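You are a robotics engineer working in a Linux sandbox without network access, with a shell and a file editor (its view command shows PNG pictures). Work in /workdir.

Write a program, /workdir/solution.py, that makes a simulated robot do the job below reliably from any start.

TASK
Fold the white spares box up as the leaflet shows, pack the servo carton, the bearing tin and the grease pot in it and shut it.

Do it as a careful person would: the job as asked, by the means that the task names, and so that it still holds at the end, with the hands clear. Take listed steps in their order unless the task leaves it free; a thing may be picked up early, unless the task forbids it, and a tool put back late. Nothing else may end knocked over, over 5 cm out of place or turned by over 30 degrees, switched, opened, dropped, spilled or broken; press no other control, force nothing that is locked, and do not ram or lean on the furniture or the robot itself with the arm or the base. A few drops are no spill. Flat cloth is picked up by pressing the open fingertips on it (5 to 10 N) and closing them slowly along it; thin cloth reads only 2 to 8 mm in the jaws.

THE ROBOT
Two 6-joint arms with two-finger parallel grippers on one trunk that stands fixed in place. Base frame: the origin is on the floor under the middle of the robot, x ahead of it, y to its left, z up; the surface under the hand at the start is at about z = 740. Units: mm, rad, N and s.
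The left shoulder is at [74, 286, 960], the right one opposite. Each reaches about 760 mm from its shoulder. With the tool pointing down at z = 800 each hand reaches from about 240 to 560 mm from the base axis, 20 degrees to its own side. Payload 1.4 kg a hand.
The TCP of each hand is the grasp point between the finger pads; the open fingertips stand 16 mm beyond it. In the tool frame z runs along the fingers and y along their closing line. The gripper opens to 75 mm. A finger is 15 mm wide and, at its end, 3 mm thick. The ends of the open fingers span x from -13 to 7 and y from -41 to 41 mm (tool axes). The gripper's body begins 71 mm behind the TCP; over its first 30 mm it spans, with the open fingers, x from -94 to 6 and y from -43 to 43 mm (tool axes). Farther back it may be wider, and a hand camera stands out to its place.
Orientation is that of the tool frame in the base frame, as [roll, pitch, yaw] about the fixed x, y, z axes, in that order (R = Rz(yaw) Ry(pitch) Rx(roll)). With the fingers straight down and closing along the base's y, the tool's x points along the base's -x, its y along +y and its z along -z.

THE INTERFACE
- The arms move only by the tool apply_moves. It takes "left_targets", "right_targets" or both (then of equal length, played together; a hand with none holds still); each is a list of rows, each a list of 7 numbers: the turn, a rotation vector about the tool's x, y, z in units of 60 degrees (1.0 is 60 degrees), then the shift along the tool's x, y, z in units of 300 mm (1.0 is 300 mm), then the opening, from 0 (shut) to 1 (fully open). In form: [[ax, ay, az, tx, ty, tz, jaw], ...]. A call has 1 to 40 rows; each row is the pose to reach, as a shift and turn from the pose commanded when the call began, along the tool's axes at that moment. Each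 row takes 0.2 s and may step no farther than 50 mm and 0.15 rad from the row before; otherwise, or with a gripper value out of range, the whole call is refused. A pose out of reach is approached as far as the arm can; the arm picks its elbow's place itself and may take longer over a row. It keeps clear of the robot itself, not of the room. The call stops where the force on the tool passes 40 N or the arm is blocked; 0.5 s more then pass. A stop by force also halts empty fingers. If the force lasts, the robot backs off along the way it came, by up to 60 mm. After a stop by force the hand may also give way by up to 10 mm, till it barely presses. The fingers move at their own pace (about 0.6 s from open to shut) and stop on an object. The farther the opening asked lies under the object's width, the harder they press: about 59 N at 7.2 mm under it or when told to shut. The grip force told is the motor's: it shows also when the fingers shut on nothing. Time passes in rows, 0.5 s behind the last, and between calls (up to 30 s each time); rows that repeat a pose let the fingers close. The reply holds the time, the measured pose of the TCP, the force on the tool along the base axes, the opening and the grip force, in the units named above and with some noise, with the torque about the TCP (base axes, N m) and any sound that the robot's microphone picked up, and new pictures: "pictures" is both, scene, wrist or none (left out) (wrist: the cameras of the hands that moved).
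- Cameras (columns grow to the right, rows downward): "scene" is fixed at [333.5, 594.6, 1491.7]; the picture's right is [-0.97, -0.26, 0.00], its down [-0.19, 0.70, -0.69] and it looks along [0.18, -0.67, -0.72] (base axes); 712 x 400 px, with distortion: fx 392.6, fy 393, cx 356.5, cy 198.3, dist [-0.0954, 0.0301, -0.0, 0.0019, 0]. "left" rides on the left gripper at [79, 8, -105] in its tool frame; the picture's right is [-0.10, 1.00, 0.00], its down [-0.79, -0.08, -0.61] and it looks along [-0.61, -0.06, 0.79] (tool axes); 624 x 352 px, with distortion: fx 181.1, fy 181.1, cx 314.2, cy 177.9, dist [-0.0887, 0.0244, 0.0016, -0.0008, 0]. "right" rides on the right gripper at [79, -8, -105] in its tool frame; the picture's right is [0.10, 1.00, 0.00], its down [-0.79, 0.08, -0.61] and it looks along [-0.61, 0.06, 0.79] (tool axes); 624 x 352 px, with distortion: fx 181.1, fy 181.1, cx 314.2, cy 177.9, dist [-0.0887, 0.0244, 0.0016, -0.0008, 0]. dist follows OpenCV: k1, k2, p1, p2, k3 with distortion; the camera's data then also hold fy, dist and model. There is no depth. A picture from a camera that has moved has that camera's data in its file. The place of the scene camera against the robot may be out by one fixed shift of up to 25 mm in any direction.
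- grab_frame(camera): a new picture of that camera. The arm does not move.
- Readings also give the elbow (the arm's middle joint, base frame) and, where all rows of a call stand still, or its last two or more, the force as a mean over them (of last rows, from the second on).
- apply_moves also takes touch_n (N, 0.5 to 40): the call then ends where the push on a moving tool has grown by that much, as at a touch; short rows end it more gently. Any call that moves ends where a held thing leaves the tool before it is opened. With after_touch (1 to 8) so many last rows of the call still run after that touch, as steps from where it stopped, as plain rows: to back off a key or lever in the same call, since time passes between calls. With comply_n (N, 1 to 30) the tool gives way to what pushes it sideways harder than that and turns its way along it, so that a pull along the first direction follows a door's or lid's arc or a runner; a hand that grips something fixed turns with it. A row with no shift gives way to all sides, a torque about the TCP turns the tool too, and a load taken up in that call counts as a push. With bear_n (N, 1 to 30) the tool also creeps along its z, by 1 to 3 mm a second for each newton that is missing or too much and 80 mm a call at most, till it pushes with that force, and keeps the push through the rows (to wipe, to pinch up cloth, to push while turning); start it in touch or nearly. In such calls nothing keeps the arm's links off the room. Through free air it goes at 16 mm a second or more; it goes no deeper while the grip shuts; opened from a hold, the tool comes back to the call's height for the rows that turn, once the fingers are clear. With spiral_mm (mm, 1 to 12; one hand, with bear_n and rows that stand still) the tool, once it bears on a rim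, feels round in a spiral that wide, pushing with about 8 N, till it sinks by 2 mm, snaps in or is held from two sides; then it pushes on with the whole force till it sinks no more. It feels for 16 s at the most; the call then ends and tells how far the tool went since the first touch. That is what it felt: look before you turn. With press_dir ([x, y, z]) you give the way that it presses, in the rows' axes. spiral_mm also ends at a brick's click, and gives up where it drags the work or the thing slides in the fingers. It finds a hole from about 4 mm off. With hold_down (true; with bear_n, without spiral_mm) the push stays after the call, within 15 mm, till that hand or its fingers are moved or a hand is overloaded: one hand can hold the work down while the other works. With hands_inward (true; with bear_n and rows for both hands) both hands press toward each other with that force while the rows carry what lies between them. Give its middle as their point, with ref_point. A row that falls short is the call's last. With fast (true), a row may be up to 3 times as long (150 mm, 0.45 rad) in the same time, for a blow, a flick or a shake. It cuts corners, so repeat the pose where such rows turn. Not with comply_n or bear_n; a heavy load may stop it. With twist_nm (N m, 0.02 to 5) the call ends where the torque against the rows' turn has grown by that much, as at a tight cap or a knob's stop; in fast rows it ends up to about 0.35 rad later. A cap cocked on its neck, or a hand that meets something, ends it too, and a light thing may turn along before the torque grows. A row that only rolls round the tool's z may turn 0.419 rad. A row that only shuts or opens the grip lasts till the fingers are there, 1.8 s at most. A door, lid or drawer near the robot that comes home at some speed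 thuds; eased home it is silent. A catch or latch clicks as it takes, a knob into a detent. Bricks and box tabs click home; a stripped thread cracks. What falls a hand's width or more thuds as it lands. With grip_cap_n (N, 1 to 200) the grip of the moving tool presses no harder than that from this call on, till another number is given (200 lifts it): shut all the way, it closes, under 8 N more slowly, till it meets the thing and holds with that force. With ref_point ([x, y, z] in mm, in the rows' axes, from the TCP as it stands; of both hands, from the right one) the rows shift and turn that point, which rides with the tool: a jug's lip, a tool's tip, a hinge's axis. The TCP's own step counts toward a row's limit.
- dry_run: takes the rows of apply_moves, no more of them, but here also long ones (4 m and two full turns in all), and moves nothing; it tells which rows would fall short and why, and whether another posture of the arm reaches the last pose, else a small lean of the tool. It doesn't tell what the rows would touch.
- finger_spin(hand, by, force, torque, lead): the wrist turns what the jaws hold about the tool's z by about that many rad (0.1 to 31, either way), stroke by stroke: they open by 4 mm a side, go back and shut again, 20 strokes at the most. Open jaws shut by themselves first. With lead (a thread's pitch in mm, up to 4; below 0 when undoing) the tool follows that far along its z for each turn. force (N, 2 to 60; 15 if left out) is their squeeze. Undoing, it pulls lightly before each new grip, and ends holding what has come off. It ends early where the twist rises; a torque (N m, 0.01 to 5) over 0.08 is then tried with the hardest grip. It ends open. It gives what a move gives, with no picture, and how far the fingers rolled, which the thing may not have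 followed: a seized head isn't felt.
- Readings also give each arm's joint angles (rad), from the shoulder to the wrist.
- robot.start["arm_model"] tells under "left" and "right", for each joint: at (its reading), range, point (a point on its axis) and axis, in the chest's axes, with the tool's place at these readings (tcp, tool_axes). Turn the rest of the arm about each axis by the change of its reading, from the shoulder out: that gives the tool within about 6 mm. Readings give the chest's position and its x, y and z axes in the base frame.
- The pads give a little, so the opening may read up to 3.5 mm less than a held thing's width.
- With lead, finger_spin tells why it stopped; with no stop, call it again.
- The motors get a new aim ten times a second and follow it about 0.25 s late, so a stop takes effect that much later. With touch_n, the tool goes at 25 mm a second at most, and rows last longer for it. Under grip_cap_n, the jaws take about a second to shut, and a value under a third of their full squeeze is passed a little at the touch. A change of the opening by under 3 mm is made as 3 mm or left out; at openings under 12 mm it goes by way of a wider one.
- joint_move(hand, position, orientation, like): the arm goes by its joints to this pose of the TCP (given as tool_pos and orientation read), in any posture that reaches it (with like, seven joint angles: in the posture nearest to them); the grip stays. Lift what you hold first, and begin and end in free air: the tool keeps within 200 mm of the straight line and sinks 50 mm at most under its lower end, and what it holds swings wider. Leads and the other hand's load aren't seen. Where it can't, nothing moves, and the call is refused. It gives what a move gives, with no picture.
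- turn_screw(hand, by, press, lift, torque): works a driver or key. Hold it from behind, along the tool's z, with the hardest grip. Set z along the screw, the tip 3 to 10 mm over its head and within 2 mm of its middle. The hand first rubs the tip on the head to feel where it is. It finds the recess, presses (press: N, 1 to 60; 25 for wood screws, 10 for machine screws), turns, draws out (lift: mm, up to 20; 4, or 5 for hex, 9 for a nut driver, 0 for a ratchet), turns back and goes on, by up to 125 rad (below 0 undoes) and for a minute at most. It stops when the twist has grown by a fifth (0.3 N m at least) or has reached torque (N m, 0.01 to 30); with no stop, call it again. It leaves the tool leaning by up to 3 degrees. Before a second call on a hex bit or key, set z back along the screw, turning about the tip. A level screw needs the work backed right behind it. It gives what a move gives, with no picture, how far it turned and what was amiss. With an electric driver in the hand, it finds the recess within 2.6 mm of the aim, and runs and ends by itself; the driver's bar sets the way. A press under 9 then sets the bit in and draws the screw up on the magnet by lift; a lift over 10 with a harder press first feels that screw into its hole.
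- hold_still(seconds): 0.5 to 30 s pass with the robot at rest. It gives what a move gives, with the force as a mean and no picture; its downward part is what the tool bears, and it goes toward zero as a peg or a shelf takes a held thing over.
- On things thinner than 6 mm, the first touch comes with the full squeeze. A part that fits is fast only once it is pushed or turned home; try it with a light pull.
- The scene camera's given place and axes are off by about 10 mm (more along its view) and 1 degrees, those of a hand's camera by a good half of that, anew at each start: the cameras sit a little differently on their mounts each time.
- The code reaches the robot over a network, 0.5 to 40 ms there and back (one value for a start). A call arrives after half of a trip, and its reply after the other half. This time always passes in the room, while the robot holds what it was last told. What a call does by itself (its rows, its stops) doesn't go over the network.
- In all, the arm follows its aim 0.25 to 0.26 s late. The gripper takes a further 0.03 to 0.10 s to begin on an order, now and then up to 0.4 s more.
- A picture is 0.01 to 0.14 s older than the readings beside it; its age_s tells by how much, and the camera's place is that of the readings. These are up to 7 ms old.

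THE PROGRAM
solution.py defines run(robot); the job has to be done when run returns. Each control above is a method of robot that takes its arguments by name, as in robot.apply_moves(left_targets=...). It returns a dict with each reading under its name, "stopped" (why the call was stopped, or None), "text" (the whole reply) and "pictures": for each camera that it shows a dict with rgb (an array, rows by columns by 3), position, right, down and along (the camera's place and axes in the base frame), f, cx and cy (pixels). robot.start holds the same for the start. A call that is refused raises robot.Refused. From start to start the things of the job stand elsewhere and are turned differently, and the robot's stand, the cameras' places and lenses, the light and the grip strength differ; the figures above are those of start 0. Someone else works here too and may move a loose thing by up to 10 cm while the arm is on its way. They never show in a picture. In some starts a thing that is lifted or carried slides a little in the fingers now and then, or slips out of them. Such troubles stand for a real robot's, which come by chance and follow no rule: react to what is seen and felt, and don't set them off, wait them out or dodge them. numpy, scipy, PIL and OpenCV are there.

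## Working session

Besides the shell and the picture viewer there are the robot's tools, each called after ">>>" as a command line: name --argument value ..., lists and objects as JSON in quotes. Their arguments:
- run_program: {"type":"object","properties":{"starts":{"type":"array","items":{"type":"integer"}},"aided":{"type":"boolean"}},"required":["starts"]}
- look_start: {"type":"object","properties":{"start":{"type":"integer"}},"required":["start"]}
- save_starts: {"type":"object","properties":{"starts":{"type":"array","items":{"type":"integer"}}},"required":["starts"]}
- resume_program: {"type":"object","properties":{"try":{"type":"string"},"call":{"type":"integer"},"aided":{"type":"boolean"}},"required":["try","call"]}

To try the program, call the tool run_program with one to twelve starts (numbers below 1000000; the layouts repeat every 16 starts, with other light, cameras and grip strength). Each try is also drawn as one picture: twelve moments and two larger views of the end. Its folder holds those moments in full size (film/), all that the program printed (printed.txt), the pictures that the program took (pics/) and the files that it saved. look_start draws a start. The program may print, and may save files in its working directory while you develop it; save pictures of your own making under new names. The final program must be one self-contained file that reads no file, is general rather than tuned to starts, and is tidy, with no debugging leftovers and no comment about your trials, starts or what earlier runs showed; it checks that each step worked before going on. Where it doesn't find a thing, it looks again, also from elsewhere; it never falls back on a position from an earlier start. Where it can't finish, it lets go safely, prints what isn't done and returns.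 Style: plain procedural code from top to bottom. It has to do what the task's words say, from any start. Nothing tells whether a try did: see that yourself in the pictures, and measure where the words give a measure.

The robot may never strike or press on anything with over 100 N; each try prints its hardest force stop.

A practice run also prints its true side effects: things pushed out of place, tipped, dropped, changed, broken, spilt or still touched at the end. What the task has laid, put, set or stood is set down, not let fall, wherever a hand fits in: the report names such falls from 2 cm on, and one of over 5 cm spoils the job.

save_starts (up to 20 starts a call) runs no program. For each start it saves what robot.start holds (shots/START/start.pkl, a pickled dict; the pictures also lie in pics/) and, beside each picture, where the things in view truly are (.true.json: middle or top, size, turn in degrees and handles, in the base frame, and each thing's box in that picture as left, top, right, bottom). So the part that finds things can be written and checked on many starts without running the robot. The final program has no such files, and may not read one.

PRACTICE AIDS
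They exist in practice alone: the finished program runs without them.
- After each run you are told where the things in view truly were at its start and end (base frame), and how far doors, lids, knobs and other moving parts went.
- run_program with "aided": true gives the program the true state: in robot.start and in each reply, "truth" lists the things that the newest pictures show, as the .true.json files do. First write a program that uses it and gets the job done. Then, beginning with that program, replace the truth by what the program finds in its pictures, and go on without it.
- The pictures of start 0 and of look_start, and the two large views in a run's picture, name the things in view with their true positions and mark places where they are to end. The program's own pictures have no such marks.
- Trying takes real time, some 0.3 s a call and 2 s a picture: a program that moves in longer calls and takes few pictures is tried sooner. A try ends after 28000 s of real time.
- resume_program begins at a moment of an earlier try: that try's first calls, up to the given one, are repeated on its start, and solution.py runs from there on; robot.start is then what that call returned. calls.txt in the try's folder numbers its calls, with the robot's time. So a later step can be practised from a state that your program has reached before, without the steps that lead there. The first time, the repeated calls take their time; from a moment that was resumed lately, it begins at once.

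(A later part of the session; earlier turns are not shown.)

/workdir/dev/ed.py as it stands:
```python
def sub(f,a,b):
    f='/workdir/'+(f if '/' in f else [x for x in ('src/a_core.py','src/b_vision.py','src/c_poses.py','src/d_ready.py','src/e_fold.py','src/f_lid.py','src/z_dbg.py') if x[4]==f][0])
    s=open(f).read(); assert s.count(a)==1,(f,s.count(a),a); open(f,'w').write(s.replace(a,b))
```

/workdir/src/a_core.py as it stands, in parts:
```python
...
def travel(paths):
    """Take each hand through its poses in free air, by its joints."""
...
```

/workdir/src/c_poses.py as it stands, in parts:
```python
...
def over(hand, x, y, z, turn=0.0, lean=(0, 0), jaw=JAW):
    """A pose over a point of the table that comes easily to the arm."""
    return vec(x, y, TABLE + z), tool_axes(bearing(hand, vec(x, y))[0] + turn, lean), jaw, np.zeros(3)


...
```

```bash
cd /workdir/dev && VIEWS='[(x,y,195,t) for x,y,t in ((420,-230,0),(340,-140,0),(480,-320,0),(320,-190,75),(320,-130,-75),(330,-300,-60),(480,-110,0),(400,20,0))]' python3 cover.py | tail -42
```

```text
740 333444444443443333334434443332222222
720 333344444543444333334434443332222222
700 333334444553444443344334443332223222
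680 333334444664434444344434443332223222
660 433333455665544444444444533332232221
640 333334455666554444544445543322322221
620 333344445666554554554345544322322222
600 333344445667555665553355544423222232
580 443234445667655566553555544433322322
560 444433545666655566655655544334423323
540 555444434666765566556655433444333333
520 455555665666665565556655434443334433
500 444555566666656555567655434433344333
480 444455556665656455666655444333444333
460 344445555666666656556655444334443333
440 244444455566655756566655544444333333
420 333444445566655566666654444443333332
400 233344444456545556666653333322222111
380 333334444453333444555443333222111...
360 4333334444233334445554433211111.....
340 55555544533444444445554211111.......
320 555555443444444444434321111111....11
300 555544433344444433333333222222111111
280 233444433333433333322333222221111111
260 233334333222233333222233222222221111
240 233332222222222332222223222222222222
220 233322222221111.12222223322222222222
200 23322222111111..12222222322222222222
180 232221111111.....1122222222222222222
160 22111111111.....11112222222222222222
140 1111111111......11111222222222222222
120 11111111.......111111112221222222222
100 111111.........111111111221122222222
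    y from 180 (left) to -520
v0            1s 
v1            1s 
v2            2s lean=-3(r@cover:13)
v3            4s 
v4            5s 
v5            2s 
v6            3s lean=-9(r@cover:13)
v7            2s lean=-9(r@cover:13)
```

```bash
cd /workdir/dev && VIEWS='[(x,y,z,t) for x,y,z,t in ((420,-230,195,0),(340,-140,195,0),(480,-320,195,0),(275,-140,150,0),(310,-190,150,75),(330,-300,195,-60),(480,-110,195,0),(400,20,195,0))]' python3 cover.py | tail -32
```

```text
540 444333333655665566555655433444433333
520 344444556665565565555655434444434433
500 333444466665556555557655434444444333
480 333344556666556455556555444444444333
460 233345555666566556446555445445443333
440 233334455566655655456655555555333333
420 333333445566644455566655555554333332
400 233333334456543335566654444432222111
380 333333333453333333455544444322111...
360 4333333333233332344555444321111.....
340 44444433311333334445555322111.......
320 444455443333444444434432211111......
300 444444433333444433333332111111......
280 22234443333443333332232111111.......
260 22223433322233333322212211111111....
240 333343333333332321221112111111111111
220 333323333332222111211112111111111111
200 333223332222221112111111211111111111
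180 33222322222211111.111111111111111111
160 3222222222211111.1111111111111111111
140 222222222211111..11111111.1111111111
120 22222222111111..1111111111.111111111
100 2222221111111...1111111111..11111111
    y from 180 (left) to -520
v0            1s 
v1            1s 
v2            2s lean=-3(r@cover:13)
v3            2s 
v4            2s 
v5            6s 
v6            3s lean=-9(r@cover:13)
v7            2s lean=-9(r@cover:13)
```

```bash
cd /workdir/dev && PYTHONPATH=. python3 - <<'E'
from ed import sub
sub('d','''    for x, y in ((420, -230), (340, -140), (480, -320), (480, -110), (330, -330), (400, 20)):
        travel({"right": [over("right", x, y, 195)]})
''','''    for view in ((420, -230, 195), (340, -140, 195), (480, -320, 195), (275, -140, 150), (310, -190, 150, 75),
                 (330, -300, 195, -60), (480, -110, 195), (400, 20, 195)):
        travel({"right": [over("right", *view)]})
''')
E
cd .. && cat mk.sh && sed -n '/^def get_ready/,$p' src/f_lid.py && ./mk.sh "STOP='ready'"
```

```text
#!/bin/bash
# dev build; print() of the job is silenced (goes to out.txt by mishap)
cd /workdir; cat src/[a-z]_*.py > solution.py; echo "print=lambda *a:None" >> solution.py; for a in "$@"; do echo "$a" >> solution.py; done; python -m py_compile solution.py
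def get_ready():
    S["tag"] = "find"  #D
    find_blank()
    learn_mounts()
    meet_blank()
    survey([(30, 20, 80, 40, 0)])
    gauge()  #D
    S["tag"] = "clear"  #D
    clear_table()
    S["tag"] = "drag"  #D
    meet_blank()
    settle_blank()
    gauge()  #D
    observe()
    checkpoint("ready")  #D


def fold_body():
    S["place"] = S["blank place"] if fold(panel("side", 1)) < 70 else S["body place"]
    for side in (1, -1):
        persist("fold up side wall %d" % side, lambda: fold(panel("side", side)) > 70, fold_side, side, tries=10)
        S["place"] = S["body place"]
        persist("slide the box back", lambda: rolled() or lies_at(S["place"], 14, 6), drag_blank, S["place"])
    persist("lift the edge of the front", lambda: rolled() or front_edge()[1] > 14, lift_front_edge)
    for end in (1, -1):
        persist("fold in the ears %d" % end, lambda: min(ear_angles(end)) >= 62, fold_ears, end)
    persist("raise the front", lambda: fold("front") > 24, raise_front)
    persist("crease the top of the front", lambda: fold("top") > 30 and curl() > 48, crease_top)
    for side in (1, -1):
        if fold(panel("side", side)) < 77 and not rolled():
            attempt("set a side wall upright", right_side, side)
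            observe()
    persist("roll the front over and lock it", locked, lock_front, tries=12)
    persist("press the back ears in", lambda: min(ear_angles(1)) > 88, press_ears)


def fold_lid():
    S["stage"], S["place"] = "lid", S["lid place"]
    persist("slide the box over", lambda: lies_at(S["place"], 20, 6), slide_box, S["place"])
    if fold("flap") < 15:
        persist("raise the back wall", lambda: fold("back") > 27, raise_lid, 112)
    if fold("flap") <= 88:
        persist("lay the lid down", lambda: fold("back") < 12, flatten_lid)
    persist("fold the flap", lambda: fold("flap") > 88, fold_flap, tries=10)
    persist("raise the lid", lambda: fold("back") > 32, raise_lid, 120)


def pack_box():
    S["place"] = None
    persist("turn the box", lambda: lies_at(S["shut place"], 14, 6), turn_box)
    S["stage"], S["place"] = "turned", S["shut place"]
    persist("pack the parts", lambda: all(map(packed, PARTS)), pack)


def shut_box():
    S["place"] = None
    persist("shut the lid", lambda: S["felt"] and wings_in() and lid_slope() > 174, work_on_lid, tries=13)
    park(*HANDS)


def look_afresh():
    """Doubt every fold that nothing holds in place, and look again."""
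    free = ["back", "lid"] * (S["stage"] != "body") + ["side-", "side+", "front"] * (not locked())
    for name in free + ["back ear-", "back ear+"]:
        expect(name, fold(name), 16)
    observe()


def run(robot):
    jobs = [("lay the flat box ready", get_ready), ("fold the walls", fold_body), ("fold the lid", fold_lid),
            ("pack the parts", pack_box), ("shut the box", shut_box)]
    begin(robot)
    try:
        while jobs:
            aim, job = jobs[0]
            if not attempt(aim, job):
                if job is not get_ready:
                    look_afresh()
                job()
            jobs.pop(0)
        print("The box is folded, packed and shut.")
    except Exception as trouble:
        fatal(trouble)  #D
        withdraw()
        print("Gave up: %s.  Not done: %s." % (trouble, ", ".join(aim for aim, _ in jobs)))
```

>>> run_program --starts '[131,163,179,136,138,139,145,144,161,134,155,141]' --aided true

```text
start 131: the program ran to its end; ended at 163 s after 118 calls; force stops 0; side effects: none; picture: runs/077_start131/film.png
truly, at the start (base frame, mm): white spares box middle [337.0, 188.0, 741.0], turned -174.0 degrees; servo carton middle [273.0, -190.0, 750.0], turned -175.0 degrees; white spares box inside top [337.0, 186.0, 743.0], turned -174.0 degrees; bearing tin middle [467.0, -204.0, 749.0], turned 70.0 degrees; grease pot middle [190.0, -85.0, 750.0], turned 11.0 degrees; white spares box lid flap middle [369.0, -94.0, 741.0], turned to 0.0 degrees (shut 90.0, open 0.0); white spares box right lid wing middle [253.0, -20.0, 741.0], turned to 0.0 degrees (shut 90.0, open 0.0); white spares box lid middle [358.0, -5.0, 741.0], turned to 0.0 degrees (shut 90.0, open 0.0); white spares box back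 wall middle [348.0, 89.0, 741.0], turned to -0.0 degrees (shut 90.0, open 0.0); white spares box right side middle [220.0, 175.0, 741.0], turned to 0.0 degrees (shut 90.0, open 0.0); white spares box right back ear middle [231.0, 76.0, 741.0], turned to 0.0 degrees (shut 90.0, open 0.0); white spares box front wall middle [325.0, 287.0, 741.0], turned to -0.0 degrees (shut 90.0, open 0.0); white spares box left lid wing middle [464.0, 4.0, 741.0], turned to 0.0 degrees (shut 90.0, open 0.0); white spares box right front ear middle [209.0, 274.0, 741.0], turned to -0.0 degrees (shut 90.0, open 0.0); white spares box left side middle [453.0, 201.0, 741.0], turned to 0.0 degrees (shut 90.0, open 0.0); white spares box wall top middle [322.0, 316.0, 741.0], turned to -0.0 degrees (shut 90.0, open 0.0)
truly, at the end (base frame, mm): white spares box middle [348.0, -34.0, 742.0], turned 160.0 degrees; servo carton middle [385.0, -386.0, 750.0], turned 164.0 degrees; white spares box inside top [347.0, -35.0, 743.0], turned 160.0 degrees; bearing tin middle [532.0, -267.0, 749.0], turned 60.0 degrees; grease pot middle [451.0, -347.0, 750.0], turned 4.0 degrees; white spares box inner wall middle [402.0, 114.0, 741.0], turned to 0.1 degrees (shut 90.0, open 0.0); white spares box wall top middle [393.0, 87.0, 742.0], turned to -0.1 degrees (shut 90.0, open 0.0); white spares box lid middle [280.0, -216.0, 741.0], turned to 0.0 degrees (shut 90.0, open 0.0); white spares box back wall middle [313.0, -127.0, 742.0], turned to -0.0 degrees (shut 90.0, open 0.0); white spares box front wall middle [382.0, 60.0, 742.0], turned to 0.0 degrees (shut 90.0, open 0.0); white spares box right lid wing middle [179.0, -181.0, 742.0], turned to 0.4 degrees (shut 90.0, open 0.0); white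 spares box right back ear middle [203.0, -86.0, 742.0], turned to 0.0 degrees (shut 90.0, open 0.0); white spares box right front ear middle [273.0, 101.0, 742.0], turned to 0.1 degrees (shut 90.0, open 0.0); white spares box lid flap middle [248.0, -300.0, 742.0], turned to 0.3 degrees (shut 90.0, open 0.0); white spares box left lid wing middle [378.0, -256.0, 742.0], turned to 0.2 degrees (shut 90.0, open 0.0); white spares box left back ear middle [422.0, -168.0, 742.0], turned to 0.0 degrees (shut 90.0, open 0.0)
truly, parts that move: white spares box lid flap turns from 90 (shut) to 0 (open) degrees: 0 at the start, 0 to 0.3 on the way, 0.3 at the end; white spares box right lid wing turns from 90 (shut) to 0 (open) degrees: 0 at the start, 0 to 0.4 on the way, 0.4 at the end; white spares box lid turns from 90 (shut) to 0 (open) degrees: 0 at the start, 0 to 0 on the way, 0 at the end; white spares box back wall turns from 90 (shut) to 0 (open) degrees: -0 at the start, -0 to -0 on the way, -0 at the end; white spares box right side turns from 90 (shut) to 0 (open) degrees: 0 at the start, 0 to 0 on the way, 0 at the end; white spares box right back ear turns from 90 (shut) to 0 (open) degrees: 0 at the start, 0 to 0 on the way, 0 at the end; white spares box front wall turns from 90 (shut) to 0 (open) degrees: -0 at the start, -0.1 to -0 on the way, 0 at the end; white spares box left lid wing turns from 90 (shut) to 0 (open) degrees: 0 at the start, 0 to 0.2 on the way, 0.2 at the end

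start 163: the program ran to its end; ended at 234 s after 183 calls; force stops 0; side effects: none; picture: runs/077_start163/film.png
truly, at the start (base frame, mm): white spares box middle [337.0, 188.0, 741.0], turned -174.0 degrees; servo carton middle [273.0, -190.0, 750.0], turned -175.0 degrees; white spares box inside top [337.0, 186.0, 743.0], turned -174.0 degrees; bearing tin middle [467.0, -204.0, 749.0], turned 70.0 degrees; grease pot middle [190.0, -85.0, 750.0], turned 11.0 degrees; white spares box lid flap middle [369.0, -94.0, 741.0], turned to 0.0 degrees (shut 90.0, open 0.0); white spares box lid middle [358.0, -5.0, 741.0], turned to 0.0 degrees (shut 90.0, open 0.0); white spares box back wall middle [348.0, 89.0, 741.0], turned to -0.0 degrees (shut 90.0, open 0.0); white spares box right side middle [220.0, 175.0, 741.0], turned to 0.0 degrees (shut 90.0, open 0.0); white spares box right back ear middle [231.0, 76.0, 741.0], turned to 0.0 degrees (shut 90.0, open 0.0); white spares box left lid wing middle [464.0, 4.0, 741.0], turned to 0.0 degrees (shut 90.0, open 0.0); white spares box right lid wing middle [253.0, -20.0, 741.0], turned to 0.0 degrees (shut 90.0, open 0.0); white spares box front wall middle [325.0, 287.0, 741.0], turned to -0.0 degrees (shut 90.0, open 0.0); white spares box left side middle [453.0, 201.0, 741.0], turned to 0.0 degrees (shut 90.0, open 0.0); white spares box left back ear middle [464.0, 103.0, 741.0], turned to 0.0 degrees (shut 90.0, open 0.0); white spares box right front ear middle [209.0, 274.0, 741.0], turned to -0.0 degrees (shut 90.0, open 0.0)
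truly, at the end (base frame, mm): white spares box middle [335.0, -34.0, 742.0], turned 160.0 degrees; servo carton middle [379.0, -374.0, 750.0], turned 166.0 degrees; white spares box inside top [334.0, -35.0, 743.0], turned 160.0 degrees; bearing tin middle [520.0, -267.0, 749.0], turned 60.0 degrees; grease pot middle [462.0, -337.0, 750.0], turned 5.0 degrees; white spares box inner wall middle [389.0, 114.0, 742.0], turned to 0.1 degrees (shut 90.0, open 0.0); white spares box lid middle [268.0, -216.0, 741.0], turned to 0.0 degrees (shut 90.0, open 0.0); white spares box wall top middle [379.0, 87.0, 742.0], turned to -0.1 degrees (shut 90.0, open 0.0); white spares box back wall middle [300.0, -127.0, 742.0], turned to -0.0 degrees (shut 90.0, open 0.0); white spares box front wall middle [369.0, 60.0, 742.0], turned to -0.0 degrees (shut 90.0, open 0.0); white spares box right lid wing middle [167.0, -182.0, 742.0], turned to 0.4 degrees (shut 90.0, open 0.0); white spares box right back ear middle [191.0, -86.0, 742.0], turned to 0.1 degrees (shut 90.0, open 0.0); white spares box right front ear middle [260.0, 101.0, 742.0], turned to 0.1 degrees (shut 90.0, open 0.0); white spares box lid flap middle [237.0, -300.0, 742.0], turned to 0.2 degrees (shut 90.0, open 0.0); white spares box left lid wing middle [366.0, -256.0, 742.0], turned to 0.2 degrees (shut 90.0, open 0.0); white spares box left back ear middle [410.0, -167.0, 742.0], turned to 0.1 degrees (shut 90.0, open 0.0)
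truly, parts that move: white spares box lid flap turns from 90 (shut) to 0 (open) degrees: 0 at the start, 0 to 0.2 on the way, 0.2 at the end; white spares box lid turns from 90 (shut) to 0 (open) degrees: 0 at the start, 0 to 0 on the way, 0 at the end; white spares box back wall turns from 90 (shut) to 0 (open) degrees: -0 at the start, -0 to -0 on the way, -0 at the end; white spares box right side turns from 90 (shut) to 0 (open) degrees: 0 at the start, 0 to 0.1 on the way, 0.1 at the end; white spares box right back ear turns from 90 (shut) to 0 (open) degrees: 0 at the start, 0 to 0.1 on the way, 0.1 at the end; white spares box left lid wing turns from 90 (shut) to 0 (open) degrees: 0 at the start, 0 to 0.2 on the way, 0.2 at the end; white spares box right lid wing turns from 90 (shut) to 0 (open) degrees: 0 at the start, 0 to 0.4 on the way, 0.4 at the end; white spares box front wall turns from 90 (shut) to 0 (open) degrees: -0 at the start, -0.1 to -0 on the way, -0 at the end

start 179: the program ran to its end; ended at 204 s after 160 calls; force stops 0; side effects: none; picture: runs/077_start179/film.png
truly, at the start (base frame, mm): white spares box middle [337.0, 188.0, 741.0], turned -174.0 degrees; servo carton middle [273.0, -190.0, 750.0], turned -175.0 degrees; white spares box inside top [337.0, 186.0, 743.0], turned -174.0 degrees; bearing tin middle [467.0, -204.0, 749.0], turned 70.0 degrees; grease pot middle [190.0, -85.0, 750.0], turned 11.0 degrees; white spares box front wall middle [325.0, 287.0, 741.0], turned to -0.0 degrees (shut 90.0, open 0.0); white spares box left side middle [453.0, 201.0, 741.0], turned to 0.0 degrees (shut 90.0, open 0.0); white spares box wall top middle [322.0, 316.0, 741.0], turned to -0.0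 degrees (shut 90.0, open 0.0); white spares box back wall middle [348.0, 89.0, 741.0], turned to -0.0 degrees (shut 90.0, open 0.0); white spares box right side middle [220.0, 175.0, 741.0], turned to 0.0 degrees (shut 90.0, open 0.0); white spares box left front ear middle [442.0, 301.0, 741.0], turned to -0.0 degrees (shut 90.0, open 0.0); white spares box inner wall middle [319.0, 344.0, 741.0], turned to -0.0 degrees (shut 90.0, open 0.0); white spares box right front ear middle [209.0, 274.0, 741.0], turned to -0.0 degrees (shut 90.0, open 0.0); white spares box left back ear middle [464.0, 103.0, 741.0], turned to 0.0 degrees (shut 90.0, open 0.0); white spares box right back ear middle [231.0, 76.0, 741.0], turned to 0.0 degrees (shut 90.0, open 0.0); white spares box lid flap middle [369.0, -94.0, 741.0], turned to 0.0 degrees (shut 90.0, open 0.0)
truly, at the end (base frame, mm): white spares box middle [334.0, -35.0, 742.0], turned 159.0 degrees; servo carton middle [383.0, -377.0, 750.0], turned 166.0 degrees; white spares box inside top [333.0, -37.0, 743.0], turned 159.0 degrees; bearing tin middle [521.0, -268.0, 749.0], turned 60.0 degrees; grease pot middle [447.0, -336.0, 750.0], turned 5.0 degrees; white spares box inner wall middle [390.0, 112.0, 742.0], turned to 0.1 degrees (shut 90.0, open 0.0); white spares box lid middle [265.0, -217.0, 741.0], turned to 0.0 degrees (shut 90.0, open 0.0); white spares box wall top middle [379.0, 85.0, 742.0], turned to -0.1 degrees (shut 90.0, open 0.0); white spares box back wall middle [298.0, -128.0, 742.0], turned to -0.0 degrees (shut 90.0, open 0.0); white spares box front wall middle [369.0, 58.0, 742.0], turned to 0.0 degrees (shut 90.0, open 0.0); white spares box right lid wing middle [164.0, -182.0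, 742.0], turned to 0.4 degrees (shut 90.0, open 0.0); white spares box right back ear middle [189.0, -86.0, 742.0], turned to 0.0 degrees (shut 90.0, open 0.0); white spares box right front ear middle [260.0, 100.0, 742.0], turned to 0.0 degrees (shut 90.0, open 0.0); white spares box lid flap middle [233.0, -301.0, 742.0], turned to 0.3 degrees (shut 90.0, open 0.0); white spares box left lid wing middle [363.0, -257.0, 742.0], turned to 0.2 degrees (shut 90.0, open 0.0); white spares box left back ear middle [408.0, -170.0, 742.0], turned to 0.1 degrees (shut 90.0, open 0.0)
truly, parts that move: white spares box front wall turns from 90 (shut) to 0 (open) degrees: -0 at the start, -0 to -0 on the way, 0 at the end; white spares box left side turns from 90 (shut) to 0 (open) degrees: 0 at the start, 0 to 0.1 on the way, 0.1 at the end; white spares box wall top turns from 90 (shut) to 0 (open) degrees: -0 at the start, -0.1 to 0.4 on the way, -0.1 at the end; white spares box back wall turns from 90 (shut) to 0 (open) degrees: -0 at the start, -0 to -0 on the way, -0 at the end; white spares box right side turns from 90 (shut) to 0 (open) degrees: 0 at the start, 0 to 0.1 on the way, 0.1 at the end; white spares box left front ear turns from 90 (shut) to 0 (open) degrees: -0 at the start, -0 to -0 on the way, 0 at the end; white spares box inner wall turns from 90 (shut) to 0 (open) degrees: -0 at the start, -0 to 0.3 on the way, 0.1 at the end; white spares box right front ear turns from 90 (shut) to 0 (open) degrees: -0 at the start, -0 to -0 on the way, 0 at the end

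start 136: the program ran to its end; ended at 156 s after 115 calls; force stops 0; side effects: none; picture: runs/077_start136/film.png
truly, at the start (base frame, mm): white spares box middle [400.0, 97.0, 741.0], turned 35.0 degrees; servo carton middle [304.0, -236.0, 750.0], turned -103.0 degrees; white spares box inside top [399.0, 98.0, 743.0], turned 35.0 degrees; bearing tin middle [241.0, -132.0, 749.0], turned -80.0 degrees; grease pot middle [447.0, -189.0, 750.0], turned 170.0 degrees; white spares box left side middle [304.0, 30.0, 741.0], turned to 0.0 degrees (shut 90.0, open 0.0); white spares box left back ear middle [247.0, 112.0, 741.0], turned to 0.0 degrees (shut 90.0, open 0.0); white spares box back wall middle [343.0, 179.0, 741.0], turned to -0.0 degrees (shut 90.0, open 0.0); white spares box left front ear middle [361.0, -52.0, 741.0], turned to -0.0 degrees (shut 90.0, open 0.0); white spares box left lid wing middle [200.0, 198.0, 741.0], turned to 0.0 degrees (shut 90.0, open 0.0); white spares box front wall middle [457.0, 15.0, 741.0], turned to -0.0 degrees (shut 90.0, open 0.0); white spares box lid middle [289.0, 256.0, 741.0], turned to -0.0 degrees (shut 90.0, open 0.0); white spares box wall top middle [473.0, -9.0, 741.0], turned to -0.0 degrees (shut 90.0, open 0.0); white spares box inner wall middle [489.0, -32.0, 741.0], turned to -0.0 degrees (shut 90.0, open 0.0); white spares box right side middle [496.0, 163.0, 741.0], turned to -0.0 degrees (shut 90.0, open 0.0); white spares box right back ear middle [440.0, 245.0, 741.0], turned to 0.0 degrees (shut 90.0, open 0.0)
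truly, at the end (base frame, mm): white spares box middle [399.0, 27.0, 742.0], turned 19.0 degrees; servo carton middle [325.0, -322.0, 750.0], turned 174.0 degrees; white spares box inside top [399.0, 28.0, 743.0], turned 19.0 degrees; bearing tin middle [416.0, -367.0, 749.0], turned -136.0 degrees; grease pot middle [465.0, -319.0, 750.0], turned 151.0 degrees; white spares box inner wall middle [451.0, -122.0, 742.0], turned to 0.1 degrees (shut 90.0, open 0.0); white spares box wall top middle [441.0, -95.0, 742.0], turned to -0.1 degrees (shut 90.0, open 0.0); white spares box lid middle [335.0, 210.0, 741.0], turned to 0.0 degrees (shut 90.0, open 0.0); white spares box back wall middle [366.0, 121.0, 742.0], turned to -0.0 degrees (shut 90.0, open 0.0); white spares box front wall middle [432.0, -67.0, 742.0], turned to -0.0 degrees (shut 90.0, open 0.0); white spares box left lid wing middle [234.0, 179.0, 742.0], turned to 0.3 degrees (shut 90.0, open 0.0); white spares box left back ear middle [256.0, 82.0, 742.0], turned to 0.0 degrees (shut 90.0, open 0.0); white spares box left front ear middle [321.0, -106.0, 742.0], turned to 0.1 degrees (shut 90.0, open 0.0); white spares box lid flap middle [306.0, 295.0, 742.0], turned to 0.2 degrees (shut 90.0, open 0.0); white spares box right lid wing middle [435.0, 248.0, 742.0], turned to 0.2 degrees (shut 90.0, open 0.0); white spares box right back ear middle [477.0, 159.0, 742.0], turned to 0.1 degrees (shut 90.0, open 0.0)
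truly, parts that move: white spares box left side turns from 90 (shut) to 0 (open) degrees: 0 at the start, 0 to 0 on the way, 0 at the end; white spares box left back ear turns from 90 (shut) to 0 (open) degrees: 0 at the start, 0 to 0 on the way, 0 at the end; white spares box back wall turns from 90 (shut) to 0 (open) degrees: -0 at the start, -0 to -0 on the way, -0 at the end; white spares box left front ear turns from 90 (shut) to 0 (open) degrees: -0 at the start, -0 to 0.1 on the way, 0.1 at the end; white spares box left lid wing turns from 90 (shut) to 0 (open) degrees: 0 at the start, 0 to 0.3 on the way, 0.3 at the end; white spares box front wall turns from 90 (shut) to 0 (open) degrees: -0 at the start, -0 to -0 on the way, -0 at the end; white spares box lid turns from 90 (shut) to 0 (open) degrees: -0 at the start, -0 to -0 on the way, 0 at the end; white spares box wall top turns from 90 (shut) to 0 (open) degrees: -0 at the start, -0.1 to -0 on the way, -0.1 at the end

start 138: the program ran to its end; ended at 144 s after 106 calls; force stops 0; side effects: none; picture: runs/077_start138/film.png
truly, at the start (base frame, mm): white spares box middle [320.0, 136.0, 741.0], turned 31.0 degrees; servo carton middle [342.0, -252.0, 750.0], turned -135.0 degrees; white spares box inside top [320.0, 138.0, 743.0], turned 31.0 degrees; bearing tin middle [257.0, -127.0, 749.0], turned -80.0 degrees; grease pot middle [465.0, -140.0, 750.0], turned -166.0 degrees; white spares box front wall middle [372.0, 51.0, 741.0], turned to -0.0 degrees (shut 90.0, open 0.0); white spares box left side middle [220.0, 76.0, 741.0], turned to 0.0 degrees (shut 90.0, open 0.0); white spares box back wall middle [269.0, 222.0, 741.0], turned to -0.0 degrees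 (shut 90.0, open 0.0); white spares box wall top middle [387.0, 27.0, 741.0], turned to -0.0 degrees (shut 90.0, open 0.0); white spares box right side middle [421.0, 197.0, 741.0], turned to -0.0 degrees (shut 90.0, open 0.0); white spares box left front ear middle [272.0, -10.0, 741.0], turned to -0.0 degrees (shut 90.0, open 0.0); white spares box left back ear middle [169.0, 160.0, 741.0], turned to 0.0 degrees (shut 90.0, open 0.0); white spares box inner wall middle [402.0, 2.0, 741.0], turned to -0.0 degrees (shut 90.0, open 0.0); white spares box right front ear middle [472.0, 112.0, 741.0], turned to -0.0 degrees (shut 90.0, open 0.0); white spares box right back ear middle [369.0, 282.0, 741.0], turned to 0.0 degrees (shut 90.0, open 0.0); white spares box lid middle [219.0, 302.0, 741.0], turned to -0.0 degrees (shut 90.0, open 0.0)
truly, at the end (base frame, mm): white spares box middle [373.0, 35.0, 742.0], turned 19.0 degrees; servo carton middle [348.0, -318.0, 750.0], turned 176.0 degrees; white spares box inside top [372.0, 37.0, 743.0], turned 19.0 degrees; bearing tin middle [425.0, -328.0, 749.0], turned -155.0 degrees; grease pot middle [533.0, -272.0, 750.0], turned 176.0 degrees; white spares box inner wall middle [425.0, -113.0, 741.0], turned to 0.0 degrees (shut 90.0, open 0.0); white spares box lid middle [309.0, 219.0, 741.0], turned to 0.0 degrees (shut 90.0, open 0.0); white spares box wall top middle [415.0, -86.0, 742.0], turned to -0.0 degrees (shut 90.0, open 0.0); white spares box back wall middle [340.0, 130.0, 742.0], turned to -0.0 degrees (shut 90.0, open 0.0); white spares box front wall middle [406.0, -59.0, 742.0], turned to 0.0 degrees (shut 90.0, open 0.0); white spares box left lid wing middle [207.0, 187.0, 742.0], turned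 to 0.3 degrees (shut 90.0, open 0.0); white spares box left back ear middle [230.0, 91.0, 742.0], turned to 0.1 degrees (shut 90.0, open 0.0); white spares box left front ear middle [295.0, -98.0, 742.0], turned to 0.0 degrees (shut 90.0, open 0.0); white spares box lid flap middle [279.0, 304.0, 742.0], turned to 0.3 degrees (shut 90.0, open 0.0); white spares box right lid wing middle [408.0, 257.0, 742.0], turned to 0.2 degrees (shut 90.0, open 0.0); white spares box right front ear middle [516.0, -20.0, 742.0], turned to 0.1 degrees (shut 90.0, open 0.0)
truly, parts that move: white spares box front wall turns from 90 (shut) to 0 (open) degrees: -0 at the start, -0 to -0 on the way, 0 at the end; white spares box left side turns from 90 (shut) to 0 (open) degrees: 0 at the start, 0 to 0.2 on the way, 0.2 at the end; white spares box back wall turns from 90 (shut) to 0 (open) degrees: -0 at the start, -0 to -0 on the way, -0 at the end; white spares box wall top turns from 90 (shut) to 0 (open) degrees: -0 at the start, -0 to -0 on the way, -0 at the end; white spares box right side turns from 90 (shut) to 0 (open) degrees: -0 at the start, -0 to 0.1 on the way, 0.1 at the end; white spares box left front ear turns from 90 (shut) to 0 (open) degrees: -0 at the start, -0 to -0 on the way, 0 at the end; white spares box left back ear turns from 90 (shut) to 0 (open) degrees: 0 at the start, 0 to 0.1 on the way, 0.1 at the end; white spares box inner wall turns from 90 (shut) to 0 (open) degrees: -0 at the start, -0 to -0 on the way, 0 at the end

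start 139: the program ran to its end; ended at 113 s after 80 calls; force stops 0; side effects: none; picture: runs/077_start139/film.png
truly, at the start (base frame, mm): white spares box middle [417.0, 243.0, 741.0], turned 165.0 degrees; servo carton middle [337.0, -155.0, 750.0], turned 55.0 degrees; white spares box inside top [416.0, 242.0, 743.0], turned 165.0 degrees; bearing tin middle [254.0, -87.0, 749.0], turned 87.0 degrees; grease pot middle [475.0, -170.0, 750.0], turned -22.0 degrees; white spares box right side middle [304.0, 274.0, 741.0], turned to 0.0 degrees (shut 90.0, open 0.0); white spares box right back ear middle [278.0, 178.0, 741.0], turned to 0.0 degrees (shut 90.0, open 0.0); white spares box back wall middle [390.0, 147.0, 741.0], turned to -0.0 degrees (shut 90.0, open 0.0); white spares box right lid wing middle [262.0, 81.0, 741.0], turned to 0.0 degrees (shut 90.0, open 0.0); white spares box right front ear middle [330.0, 371.0, 741.0], turned to -0.0 degrees (shut 90.0, open 0.0); white spares box lid middle [366.0, 56.0, 741.0], turned to 0.0 degrees (shut 90.0, open 0.0); white spares box front wall middle [443.0, 340.0, 741.0], turned to -0.0 degrees (shut 90.0, open 0.0); white spares box lid flap middle [342.0, -31.0, 741.0], turned to 0.0 degrees (shut 90.0, open 0.0); white spares box wall top middle [450.0, 368.0, 741.0], turned to -0.0 degrees (shut 90.0, open 0.0); white spares box left side middle [530.0, 213.0, 741.0], turned to 0.0 degrees (shut 90.0, open 0.0); white spares box left back ear middle [504.0, 117.0, 741.0], turned to 0.0 degrees (shut 90.0, open 0.0)
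truly, at the end (base frame, mm): white spares box middle [392.0, -17.0, 742.0], turned 159.0 degrees; servo carton middle [502.0, -322.0, 750.0], turned -4.0 degrees; white spares box inside top [391.0, -19.0, 743.0], turned 159.0 degrees; bearing tin middle [419.0, -385.0, 749.0], turned 22.0 degrees; grease pot middle [555.0, -264.0, 750.0], turned -36.0 degrees; white spares box lid middle [324.0, -199.0, 741.0], turned to 0.0 degrees (shut 90.0, open 0.0); white spares box inner wall middle [447.0, 130.0, 742.0], turned to 0.4 degrees (shut 90.0, open 0.0); white spares box wall top middle [437.0, 103.0, 742.0], turned to 0.3 degrees (shut 90.0, open 0.0); white spares box back wall middle [357.0, -110.0, 742.0], turned to -0.0 degrees (shut 90.0, open 0.0); white spares box front wall middle [427.0, 76.0, 742.0], turned to -0.0 degrees (shut 90.0, open 0.0); white spares box right lid wing middle [223.0, -165.0, 742.0], turned to 0.5 degrees (shut 90.0, open 0.0); white spares box right back ear middle [248.0, -69.0, 742.0], turned to 0.1 degrees (shut 90.0, open 0.0); white spares box right front ear middle [317.0, 118.0, 742.0], turned to 0.1 degrees (shut 90.0, open 0.0); white spares box lid flap middle [292.0, -283.0, 742.0], turned to 0.3 degrees (shut 90.0, open 0.0); white spares box left lid wing middle [422.0, -239.0, 742.0], turned to 0.2 degrees (shut 90.0, open 0.0); white spares box left back ear middle [467.0, -151.0, 742.0], turned to 0.1 degrees (shut 90.0, open 0.0)
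truly, parts that move: white spares box right side turns from 90 (shut) to 0 (open) degrees: 0 at the start, 0 to 0 on the way, 0 at the end; white spares box right back ear turns from 90 (shut) to 0 (open) degrees: 0 at the start, 0 to 0.1 on the way, 0.1 at the end; white spares box back wall turns from 90 (shut) to 0 (open) degrees: -0 at the start, -0 to -0 on the way, -0 at the end; white spares box right lid wing turns from 90 (shut) to 0 (open) degrees: 0 at the start, 0 to 0.5 on the way, 0.5 at the end; white spares box right front ear turns from 90 (shut) to 0 (open) degrees: -0 at the start, -0 to 0.1 on the way, 0.1 at the end; white spares box lid turns from 90 (shut) to 0 (open) degrees: 0 at the start, 0 to 0 on the way, 0 at the end; white spares box front wall turns from 90 (shut) to 0 (open) degrees: -0 at the start, -0 to -0 on the way, -0 at the end; white spares box lid flap turns from 90 (shut) to 0 (open) degrees: 0 at the start, 0 to 0.3 on the way, 0.3 at the end

start 145: the program ran to its end; ended at 203 s after 140 calls; force stops 0; side effects: none; picture: runs/077_start145/film.png
truly, at the start (base frame, mm): white spares box middle [431.0, 132.0, 741.0], turned 1.0 degrees; servo carton middle [405.0, -156.0, 750.0], turned 145.0 degrees; white spares box inside top [431.0, 134.0, 743.0], turned 1.0 degrees; bearing tin middle [570.0, -155.0, 749.0], turned 97.0 degrees; grease pot middle [615.0, -75.0, 750.0], turned -112.0 degrees; white spares box left side middle [314.0, 129.0, 741.0], turned to -0.0 degrees (shut 90.0, open 0.0); white spares box left front ear middle [316.0, 29.0, 741.0], turned to -0.0 degrees (shut 90.0, open 0.0); white spares box left back ear middle [311.0, 228.0, 741.0], turned to 0.0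 degrees (shut 90.0, open 0.0); white spares box front wall middle [433.0, 32.0, 741.0], turned to -0.0 degrees (shut 90.0, open 0.0); white spares box inner wall middle [435.0, -25.0, 741.0], turned to -0.0 degrees (shut 90.0, open 0.0); white spares box wall top middle [434.0, 3.0, 741.0], turned to -0.0 degrees (shut 90.0, open 0.0); white spares box back wall middle [428.0, 232.0, 741.0], turned to -0.0 degrees (shut 90.0, open 0.0); white spares box left lid wing middle [319.0, 327.0, 741.0], turned to 0.0 degrees (shut 90.0, open 0.0); white spares box right side middle [548.0, 135.0, 741.0], turned to 0.0 degrees (shut 90.0, open 0.0); white spares box right front ear middle [550.0, 35.0, 741.0], turned to -0.0 degrees (shut 90.0, open 0.0); white spares box lid middle [426.0, 326.0, 741.0], turned to -0.0 degrees (shut 90.0, open 0.0)
truly, at the end (base frame, mm): white spares box middle [390.0, 48.0, 742.0], turned 19.0 degrees; servo carton middle [402.0, -301.0, 750.0], turned 178.0 degrees; white spares box inside top [390.0, 49.0, 743.0], turned 19.0 degrees; bearing tin middle [551.0, -246.0, 749.0], turned 45.0 degrees; grease pot middle [496.0, -299.0, 750.0], turned -135.0 degrees; white spares box lid middle [327.0, 232.0, 741.0], turned to 0.0 degrees (shut 90.0, open 0.0); white spares box inner wall middle [442.0, -101.0, 741.0], turned to 0.1 degrees (shut 90.0, open 0.0); white spares box wall top middle [432.0, -74.0, 742.0], turned to -0.1 degrees (shut 90.0, open 0.0); white spares box back wall middle [358.0, 142.0, 742.0], turned to -0.0 degrees (shut 90.0, open 0.0); white spares box front wall middle [423.0, -46.0, 742.0], turned to -0.0 degrees (shut 90.0, open 0.0); white spares box left lid wing middle [225.0, 200.0, 742.0], turned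 to 0.0 degrees (shut 90.0, open 0.0); white spares box left back ear middle [247.0, 104.0, 742.0], turned to 0.0 degrees (shut 90.0, open 0.0); white spares box left front ear middle [312.0, -85.0, 742.0], turned to 0.0 degrees (shut 90.0, open 0.0); white spares box lid flap middle [298.0, 317.0, 742.0], turned to 0.2 degrees (shut 90.0, open 0.0); white spares box right lid wing middle [427.0, 269.0, 742.0], turned to 0.2 degrees (shut 90.0, open 0.0); white spares box right back ear middle [469.0, 180.0, 742.0], turned to 0.0 degrees (shut 90.0, open 0.0)
truly, parts that move: white spares box left side turns from 90 (shut) to 0 (open) degrees: -0 at the start, -0 to -0 on the way, 0 at the end; white spares box left front ear turns from 90 (shut) to 0 (open) degrees: -0 at the start, -0 to -0 on the way, 0 at the end; white spares box left back ear turns from 90 (shut) to 0 (open) degrees: 0 at the start, 0 to 0 on the way, 0 at the end; white spares box front wall turns from 90 (shut) to 0 (open) degrees: -0 at the start, -0 to -0 on the way, -0 at the end; white spares box inner wall turns from 90 (shut) to 0 (open) degrees: -0 at the start, -0 to 0.1 on the way, 0.1 at the end; white spares box wall top turns from 90 (shut) to 0 (open) degrees: -0 at the start, -0.1 to -0 on the way, -0.1 at the end; white spares box back wall turns from 90 (shut) to 0 (open) degrees: -0 at the start, -0 to -0 on the way, -0 at the end; white spares box left lid wing turns from 90 (shut) to 0 (open) degrees: 0 at the start, 0 to 0 on the way, 0 at the end

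start 144: the program ran to its end; ended at 128 s after 95 calls; force stops 0; side effects: none; picture: runs/077_start144/film.png
truly, at the start (base frame, mm): white spares box middle [419.0, -33.0, 741.0], turned 28.0 degrees; servo carton middle [520.0, -328.0, 750.0], turned 93.0 degrees; white spares box inside top [418.0, -32.0, 743.0], turned 28.0 degrees; bearing tin middle [435.0, -282.0, 749.0], turned -64.0 degrees; grease pot middle [580.0, -243.0, 750.0], turned -107.0 degrees; white spares box left back ear middle [269.0, -2.0, 741.0], turned to 0.0 degrees (shut 90.0, open 0.0); white spares box left lid wing middle [232.0, 90.0, 741.0], turned to 0.0 degrees (shut 90.0, open 0.0); white spares box back wall middle [372.0, 55.0, 741.0], turned to -0.0 degrees (shut 90.0, open 0.0); white spares box left front ear middle [364.0, -177.0, 741.0], turned to -0.0 degrees (shut 90.0, open 0.0); white spares box left side middle [316.0, -89.0, 741.0], turned to 0.0 degrees (shut 90.0, open 0.0); white spares box lid middle [327.0, 138.0, 741.0], turned to -0.0 degrees (shut 90.0, open 0.0); white spares box inner wall middle [494.0, -171.0, 741.0], turned to -0.0 degrees (shut 90.0, open 0.0); white spares box wall top middle [480.0, -146.0, 741.0], turned to -0.0 degrees (shut 90.0, open 0.0); white spares box front wall middle [467.0, -121.0, 741.0], turned to -0.0 degrees (shut 90.0, open 0.0); white spares box lid flap middle [284.0, 217.0, 741.0], turned to 0.0 degrees (shut 90.0, open 0.0); white spares box right back ear middle [475.0, 110.0, 741.0], turned to 0.0 degrees (shut 90.0, open 0.0)
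truly, at the end (base frame, mm): white spares box middle [384.0, 16.0, 742.0], turned 19.0 degrees; servo carton middle [520.0, -328.0, 750.0], turned 93.0 degrees; white spares box inside top [384.0, 18.0, 743.0], turned 19.0 degrees; bearing tin middle [431.0, -337.0, 749.0], turned -72.0 degrees; grease pot middle [488.0, -399.0, 750.0], turned -126.0 degrees; white spares box inner wall middle [437.0, -132.0, 742.0], turned to 0.1 degrees (shut 90.0, open 0.0); white spares box wall top middle [427.0, -105.0, 742.0], turned to -0.1 degrees (shut 90.0, open 0.0); white spares box lid middle [320.0, 200.0, 742.0], turned to 0.0 degrees (shut 90.0, open 0.0); white spares box back wall middle [351.0, 110.0, 742.0], turned to -0.0 degrees (shut 90.0, open 0.0); white spares box front wall middle [418.0, -78.0, 742.0], turned to -0.0 degrees (shut 90.0, open 0.0); white spares box left lid wing middle [218.0, 167.0, 742.0], turned to 0.0 degrees (shut 90.0, open 0.0); white spares box left back ear middle [241.0, 71.0, 742.0], turned to 0.0 degrees (shut 90.0, open 0.0); white spares box left front ear middle [307.0, -117.0, 742.0], turned to 0.0 degrees (shut 90.0, open 0.0); white spares box lid flap middle [290.0, 284.0, 742.0], turned to 0.1 degrees (shut 90.0, open 0.0); white spares box right lid wing middle [419.0, 238.0, 742.0], turned to 0.2 degrees (shut 90.0, open 0.0); white spares box right back ear middle [462.0, 149.0, 742.0], turned to 0.1 degrees (shut 90.0, open 0.0)
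truly, parts that move: white spares box left back ear turns from 90 (shut) to 0 (open) degrees: 0 at the start, 0 to 0 on the way, 0 at the end; white spares box left lid wing turns from 90 (shut) to 0 (open) degrees: 0 at the start, 0 to 0 on the way, 0 at the end; white spares box back wall turns from 90 (shut) to 0 (open) degrees: -0 at the start, -0 to -0 on the way, -0 at the end; white spares box left front ear turns from 90 (shut) to 0 (open) degrees: -0 at the start, -0 to -0 on the way, 0 at the end; white spares box left side turns from 90 (shut) to 0 (open) degrees: 0 at the start, 0 to 0 on the way, 0 at the end; white spares box lid turns from 90 (shut) to 0 (open) degrees: -0 at the start, -0 to -0 on the way, 0 at the end; white spares box inner wall turns from 90 (shut) to 0 (open) degrees: -0 at the start, -0 to 0.1 on the way, 0.1 at the end; white spares box wall top turns from 90 (shut) to 0 (open) degrees: -0 at the start, -0.1 to -0 on the way, -0.1 at the end

start 161: the program ran to its end; ended at 177 s after 123 calls; force stops 0; side effects: none; picture: runs/077_start161/film.png
truly, at the start (base frame, mm): white spares box middle [431.0, 132.0, 741.0], turned 1.0 degrees; servo carton middle [405.0, -156.0, 750.0], turned 145.0 degrees; white spares box inside top [431.0, 134.0, 743.0], turned 1.0 degrees; bearing tin middle [570.0, -155.0, 749.0], turned 97.0 degrees; grease pot middle [615.0, -75.0, 750.0], turned -112.0 degrees; white spares box left front ear middle [316.0, 29.0, 741.0], turned to -0.0 degrees (shut 90.0, open 0.0); white spares box inner wall middle [435.0, -25.0, 741.0], turned to -0.0 degrees (shut 90.0, open 0.0); white spares box wall top middle [434.0, 3.0, 741.0], turned to -0.0 degrees (shut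 90.0, open 0.0); white spares box front wall middle [433.0, 32.0, 741.0], turned to -0.0 degrees (shut 90.0, open 0.0); white spares box left side middle [314.0, 129.0, 741.0], turned to -0.0 degrees (shut 90.0, open 0.0); white spares box left back ear middle [311.0, 228.0, 741.0], turned to 0.0 degrees (shut 90.0, open 0.0); white spares box back wall middle [428.0, 232.0, 741.0], turned to -0.0 degrees (shut 90.0, open 0.0); white spares box left lid wing middle [319.0, 327.0, 741.0], turned to 0.0 degrees (shut 90.0, open 0.0); white spares box right front ear middle [550.0, 35.0, 741.0], turned to -0.0 degrees (shut 90.0, open 0.0); white spares box lid middle [426.0, 326.0, 741.0], turned to -0.0 degrees (shut 90.0, open 0.0); white spares box right side middle [548.0, 135.0, 741.0], turned to 0.0 degrees (shut 90.0, open 0.0)
truly, at the end (base frame, mm): white spares box middle [392.0, 45.0, 742.0], turned 19.0 degrees; servo carton middle [410.0, -302.0, 750.0], turned 178.0 degrees; white spares box inside top [392.0, 47.0, 743.0], turned 19.0 degrees; bearing tin middle [554.0, -251.0, 749.0], turned 87.0 degrees; grease pot middle [498.0, -301.0, 750.0], turned -135.0 degrees; white spares box inner wall middle [443.0, -104.0, 741.0], turned to 0.1 degrees (shut 90.0, open 0.0); white spares box lid middle [330.0, 229.0, 741.0], turned to 0.0 degrees (shut 90.0, open 0.0); white spares box wall top middle [433.0, -77.0, 742.0], turned to -0.1 degrees (shut 90.0, open 0.0); white spares box back wall middle [361.0, 140.0, 742.0], turned to -0.0 degrees (shut 90.0, open 0.0); white spares box front wall middle [424.0, -50.0, 742.0], turned to 0.0 degrees (shut 90.0, open 0.0); white spares box left lid wing middle [229.0, 198.0, 742.0], turned to 0.1 degrees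 (shut 90.0, open 0.0); white spares box left back ear middle [250.0, 102.0, 742.0], turned to 0.0 degrees (shut 90.0, open 0.0); white spares box left front ear middle [313.0, -87.0, 742.0], turned to 0.0 degrees (shut 90.0, open 0.0); white spares box lid flap middle [302.0, 314.0, 742.0], turned to 0.1 degrees (shut 90.0, open 0.0); white spares box right lid wing middle [430.0, 266.0, 742.0], turned to 0.1 degrees (shut 90.0, open 0.0); white spares box right back ear middle [472.0, 176.0, 742.0], turned to 0.0 degrees (shut 90.0, open 0.0)
truly, parts that move: white spares box left front ear turns from 90 (shut) to 0 (open) degrees: -0 at the start, -0 to -0 on the way, 0 at the end; white spares box inner wall turns from 90 (shut) to 0 (open) degrees: -0 at the start, -0 to 0.1 on the way, 0.1 at the end; white spares box wall top turns from 90 (shut) to 0 (open) degrees: -0 at the start, -0.1 to -0 on the way, -0.1 at the end; white spares box front wall turns from 90 (shut) to 0 (open) degrees: -0 at the start, -0 to -0 on the way, 0 at the end; white spares box left side turns from 90 (shut) to 0 (open) degrees: -0 at the start, -0 to -0 on the way, 0 at the end; white spares box left back ear turns from 90 (shut) to 0 (open) degrees: 0 at the start, 0 to 0 on the way, 0 at the end; white spares box back wall turns from 90 (shut) to 0 (open) degrees: -0 at the start, -0 to -0 on the way, -0 at the end; white spares box left lid wing turns from 90 (shut) to 0 (open) degrees: 0 at the start, 0 to 0.1 on the way, 0.1 at the end

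start 134: the program ran to its end; ended at 149 s after 102 calls; force stops 0; side effects: none; picture: runs/077_start134/film.png
truly, at the start (base frame, mm): white spares box middle [469.0, 227.0, 741.0], turned 27.0 degrees; servo carton middle [378.0, -34.0, 750.0], turned 97.0 degrees; white spares box inside top [469.0, 229.0, 743.0], turned 27.0 degrees; bearing tin middle [580.0, -123.0, 749.0], turned -90.0 degrees; grease pot middle [514.0, -204.0, 750.0], turned -162.0 degrees; white spares box left back ear middle [320.0, 264.0, 741.0], turned to 0.0 degrees (shut 90.0, open 0.0); white spares box left side middle [365.0, 175.0, 741.0], turned to 0.0 degrees (shut 90.0, open 0.0); white spares box back wall middle [424.0, 317.0, 741.0], turned to -0.0 degrees (shut 90.0, open 0.0); white spares box left lid wing middle [286.0, 356.0, 741.0], turned to 0.0 degrees (shut 90.0, open 0.0); white spares box left front ear middle [410.0, 86.0, 741.0], turned to -0.0 degrees (shut 90.0, open 0.0); white spares box lid middle [382.0, 401.0, 741.0], turned to 0.0 degrees (shut 90.0, open 0.0); white spares box front wall middle [514.0, 138.0, 741.0], turned to -0.0 degrees (shut 90.0, open 0.0); white spares box wall top middle [527.0, 113.0, 741.0], turned to -0.0 degrees (shut 90.0, open 0.0); white spares box right back ear middle [529.0, 369.0, 741.0], turned to 0.0 degrees (shut 90.0, open 0.0); white spares box right side middle [574.0, 280.0, 741.0], turned to 0.0 degrees (shut 90.0, open 0.0); white spares box lid flap middle [342.0, 481.0, 741.0], turned to 0.0 degrees (shut 90.0, open 0.0)
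truly, at the end (base frame, mm): white spares box middle [386.0, 50.0, 742.0], turned 20.0 degrees; servo carton middle [372.0, -310.0, 750.0], turned -3.0 degrees; white spares box inside top [385.0, 51.0, 743.0], turned 20.0 degrees; bearing tin middle [467.0, -310.0, 749.0], turned -111.0 degrees; grease pot middle [537.0, -259.0, 750.0], turned -169.0 degrees; white spares box inner wall middle [439.0, -98.0, 741.0], turned to 0.0 degrees (shut 90.0, open 0.0); white spares box wall top middle [429.0, -72.0, 742.0], turned to -0.0 degrees (shut 90.0, open 0.0); white spares box lid middle [321.0, 232.0, 741.0], turned to 0.0 degrees (shut 90.0, open 0.0); white spares box back wall middle [352.0, 143.0, 742.0], turned to -0.0 degrees (shut 90.0, open 0.0); white spares box front wall middle [420.0, -44.0, 742.0], turned to 0.0 degrees (shut 90.0, open 0.0); white spares box left lid wing middle [219.0, 200.0, 742.0], turned to 0.4 degrees (shut 90.0, open 0.0); white spares box left front ear middle [309.0, -84.0, 742.0], turned to 0.1 degrees (shut 90.0, open 0.0); white spares box left back ear middle [242.0, 104.0, 742.0], turned to 0.0 degrees (shut 90.0, open 0.0); white spares box lid flap middle [290.0, 317.0, 742.0], turned to 0.2 degrees (shut 90.0, open 0.0); white spares box right lid wing middle [420.0, 271.0, 742.0], turned to 0.3 degrees (shut 90.0, open 0.0); white spares box right back ear middle [463.0, 182.0, 742.0], turned to 0.1 degrees (shut 90.0, open 0.0)
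truly, parts that move: white spares box left back ear turns from 90 (shut) to 0 (open) degrees: 0 at the start, 0 to 0 on the way, 0 at the end; white spares box left side turns from 90 (shut) to 0 (open) degrees: 0 at the start, 0 to 0 on the way, 0 at the end; white spares box back wall turns from 90 (shut) to 0 (open) degrees: -0 at the start, -0 to -0 on the way, -0 at the end; white spares box left lid wing turns from 90 (shut) to 0 (open) degrees: 0 at the start, 0 to 0.4 on the way, 0.4 at the end; white spares box left front ear turns from 90 (shut) to 0 (open) degrees: -0 at the start, -0 to 0.1 on the way, 0.1 at the end; white spares box lid turns from 90 (shut) to 0 (open) degrees: 0 at the start, 0 to 0 on the way, 0 at the end; white spares box front wall turns from 90 (shut) to 0 (open) degrees: -0 at the start, -0 to -0 on the way, 0 at the end; white spares box wall top turns from 90 (shut) to 0 (open) degrees: -0 at the start, -0 to -0 on the way, -0 at the end

start 155: the program ran to its end; ended at 163 s after 115 calls; force stops 0; side effects: none; picture: runs/077_start155/film.png
truly, at the start (base frame, mm): white spares box middle [417.0, 243.0, 741.0], turned 165.0 degrees; servo carton middle [337.0, -155.0, 750.0], turned 55.0 degrees; white spares box inside top [416.0, 242.0, 743.0], turned 165.0 degrees; bearing tin middle [254.0, -87.0, 749.0], turned 87.0 degrees; grease pot middle [475.0, -170.0, 750.0], turned -22.0 degrees; white spares box lid flap middle [342.0, -31.0, 741.0], turned to 0.0 degrees (shut 90.0, open 0.0); white spares box right side middle [304.0, 274.0, 741.0], turned to 0.0 degrees (shut 90.0, open 0.0); white spares box back wall middle [390.0, 147.0, 741.0], turned to -0.0 degrees (shut 90.0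, open 0.0); white spares box right back ear middle [278.0, 178.0, 741.0], turned to 0.0 degrees (shut 90.0, open 0.0); white spares box right lid wing middle [262.0, 81.0, 741.0], turned to 0.0 degrees (shut 90.0, open 0.0); white spares box front wall middle [443.0, 340.0, 741.0], turned to -0.0 degrees (shut 90.0, open 0.0); white spares box lid middle [366.0, 56.0, 741.0], turned to 0.0 degrees (shut 90.0, open 0.0); white spares box right front ear middle [330.0, 371.0, 741.0], turned to -0.0 degrees (shut 90.0, open 0.0); white spares box left side middle [530.0, 213.0, 741.0], turned to 0.0 degrees (shut 90.0, open 0.0); white spares box wall top middle [450.0, 368.0, 741.0], turned to -0.0 degrees (shut 90.0, open 0.0); white spares box left back ear middle [504.0, 117.0, 741.0], turned to 0.0 degrees (shut 90.0, open 0.0)
truly, at the end (base frame, mm): white spares box middle [394.0, -30.0, 742.0], turned 159.0 degrees; servo carton middle [436.0, -374.0, 750.0], turned -12.0 degrees; white spares box inside top [393.0, -31.0, 743.0], turned 159.0 degrees; bearing tin middle [496.0, -333.0, 749.0], turned 31.0 degrees; grease pot middle [556.0, -264.0, 750.0], turned -36.0 degrees; white spares box inner wall middle [449.0, 117.0, 742.0], turned to 0.1 degrees (shut 90.0, open 0.0); white spares box wall top middle [439.0, 91.0, 742.0], turned to -0.1 degrees (shut 90.0, open 0.0); white spares box lid middle [326.0, -212.0, 741.0], turned to 0.0 degrees (shut 90.0, open 0.0); white spares box back wall middle [359.0, -123.0, 742.0], turned to -0.0 degrees (shut 90.0, open 0.0); white spares box front wall middle [429.0, 64.0, 742.0], turned to -0.0 degrees (shut 90.0, open 0.0); white spares box right lid wing middle [225.0, -177.0, 742.0], turned to 0.4 degrees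 (shut 90.0, open 0.0); white spares box right back ear middle [249.0, -82.0, 742.0], turned to 0.1 degrees (shut 90.0, open 0.0); white spares box right front ear middle [319.0, 105.0, 742.0], turned to 0.1 degrees (shut 90.0, open 0.0); white spares box lid flap middle [294.0, -296.0, 742.0], turned to 0.3 degrees (shut 90.0, open 0.0); white spares box left lid wing middle [424.0, -252.0, 742.0], turned to 0.3 degrees (shut 90.0, open 0.0); white spares box left back ear middle [468.0, -164.0, 742.0], turned to 0.1 degrees (shut 90.0, open 0.0)
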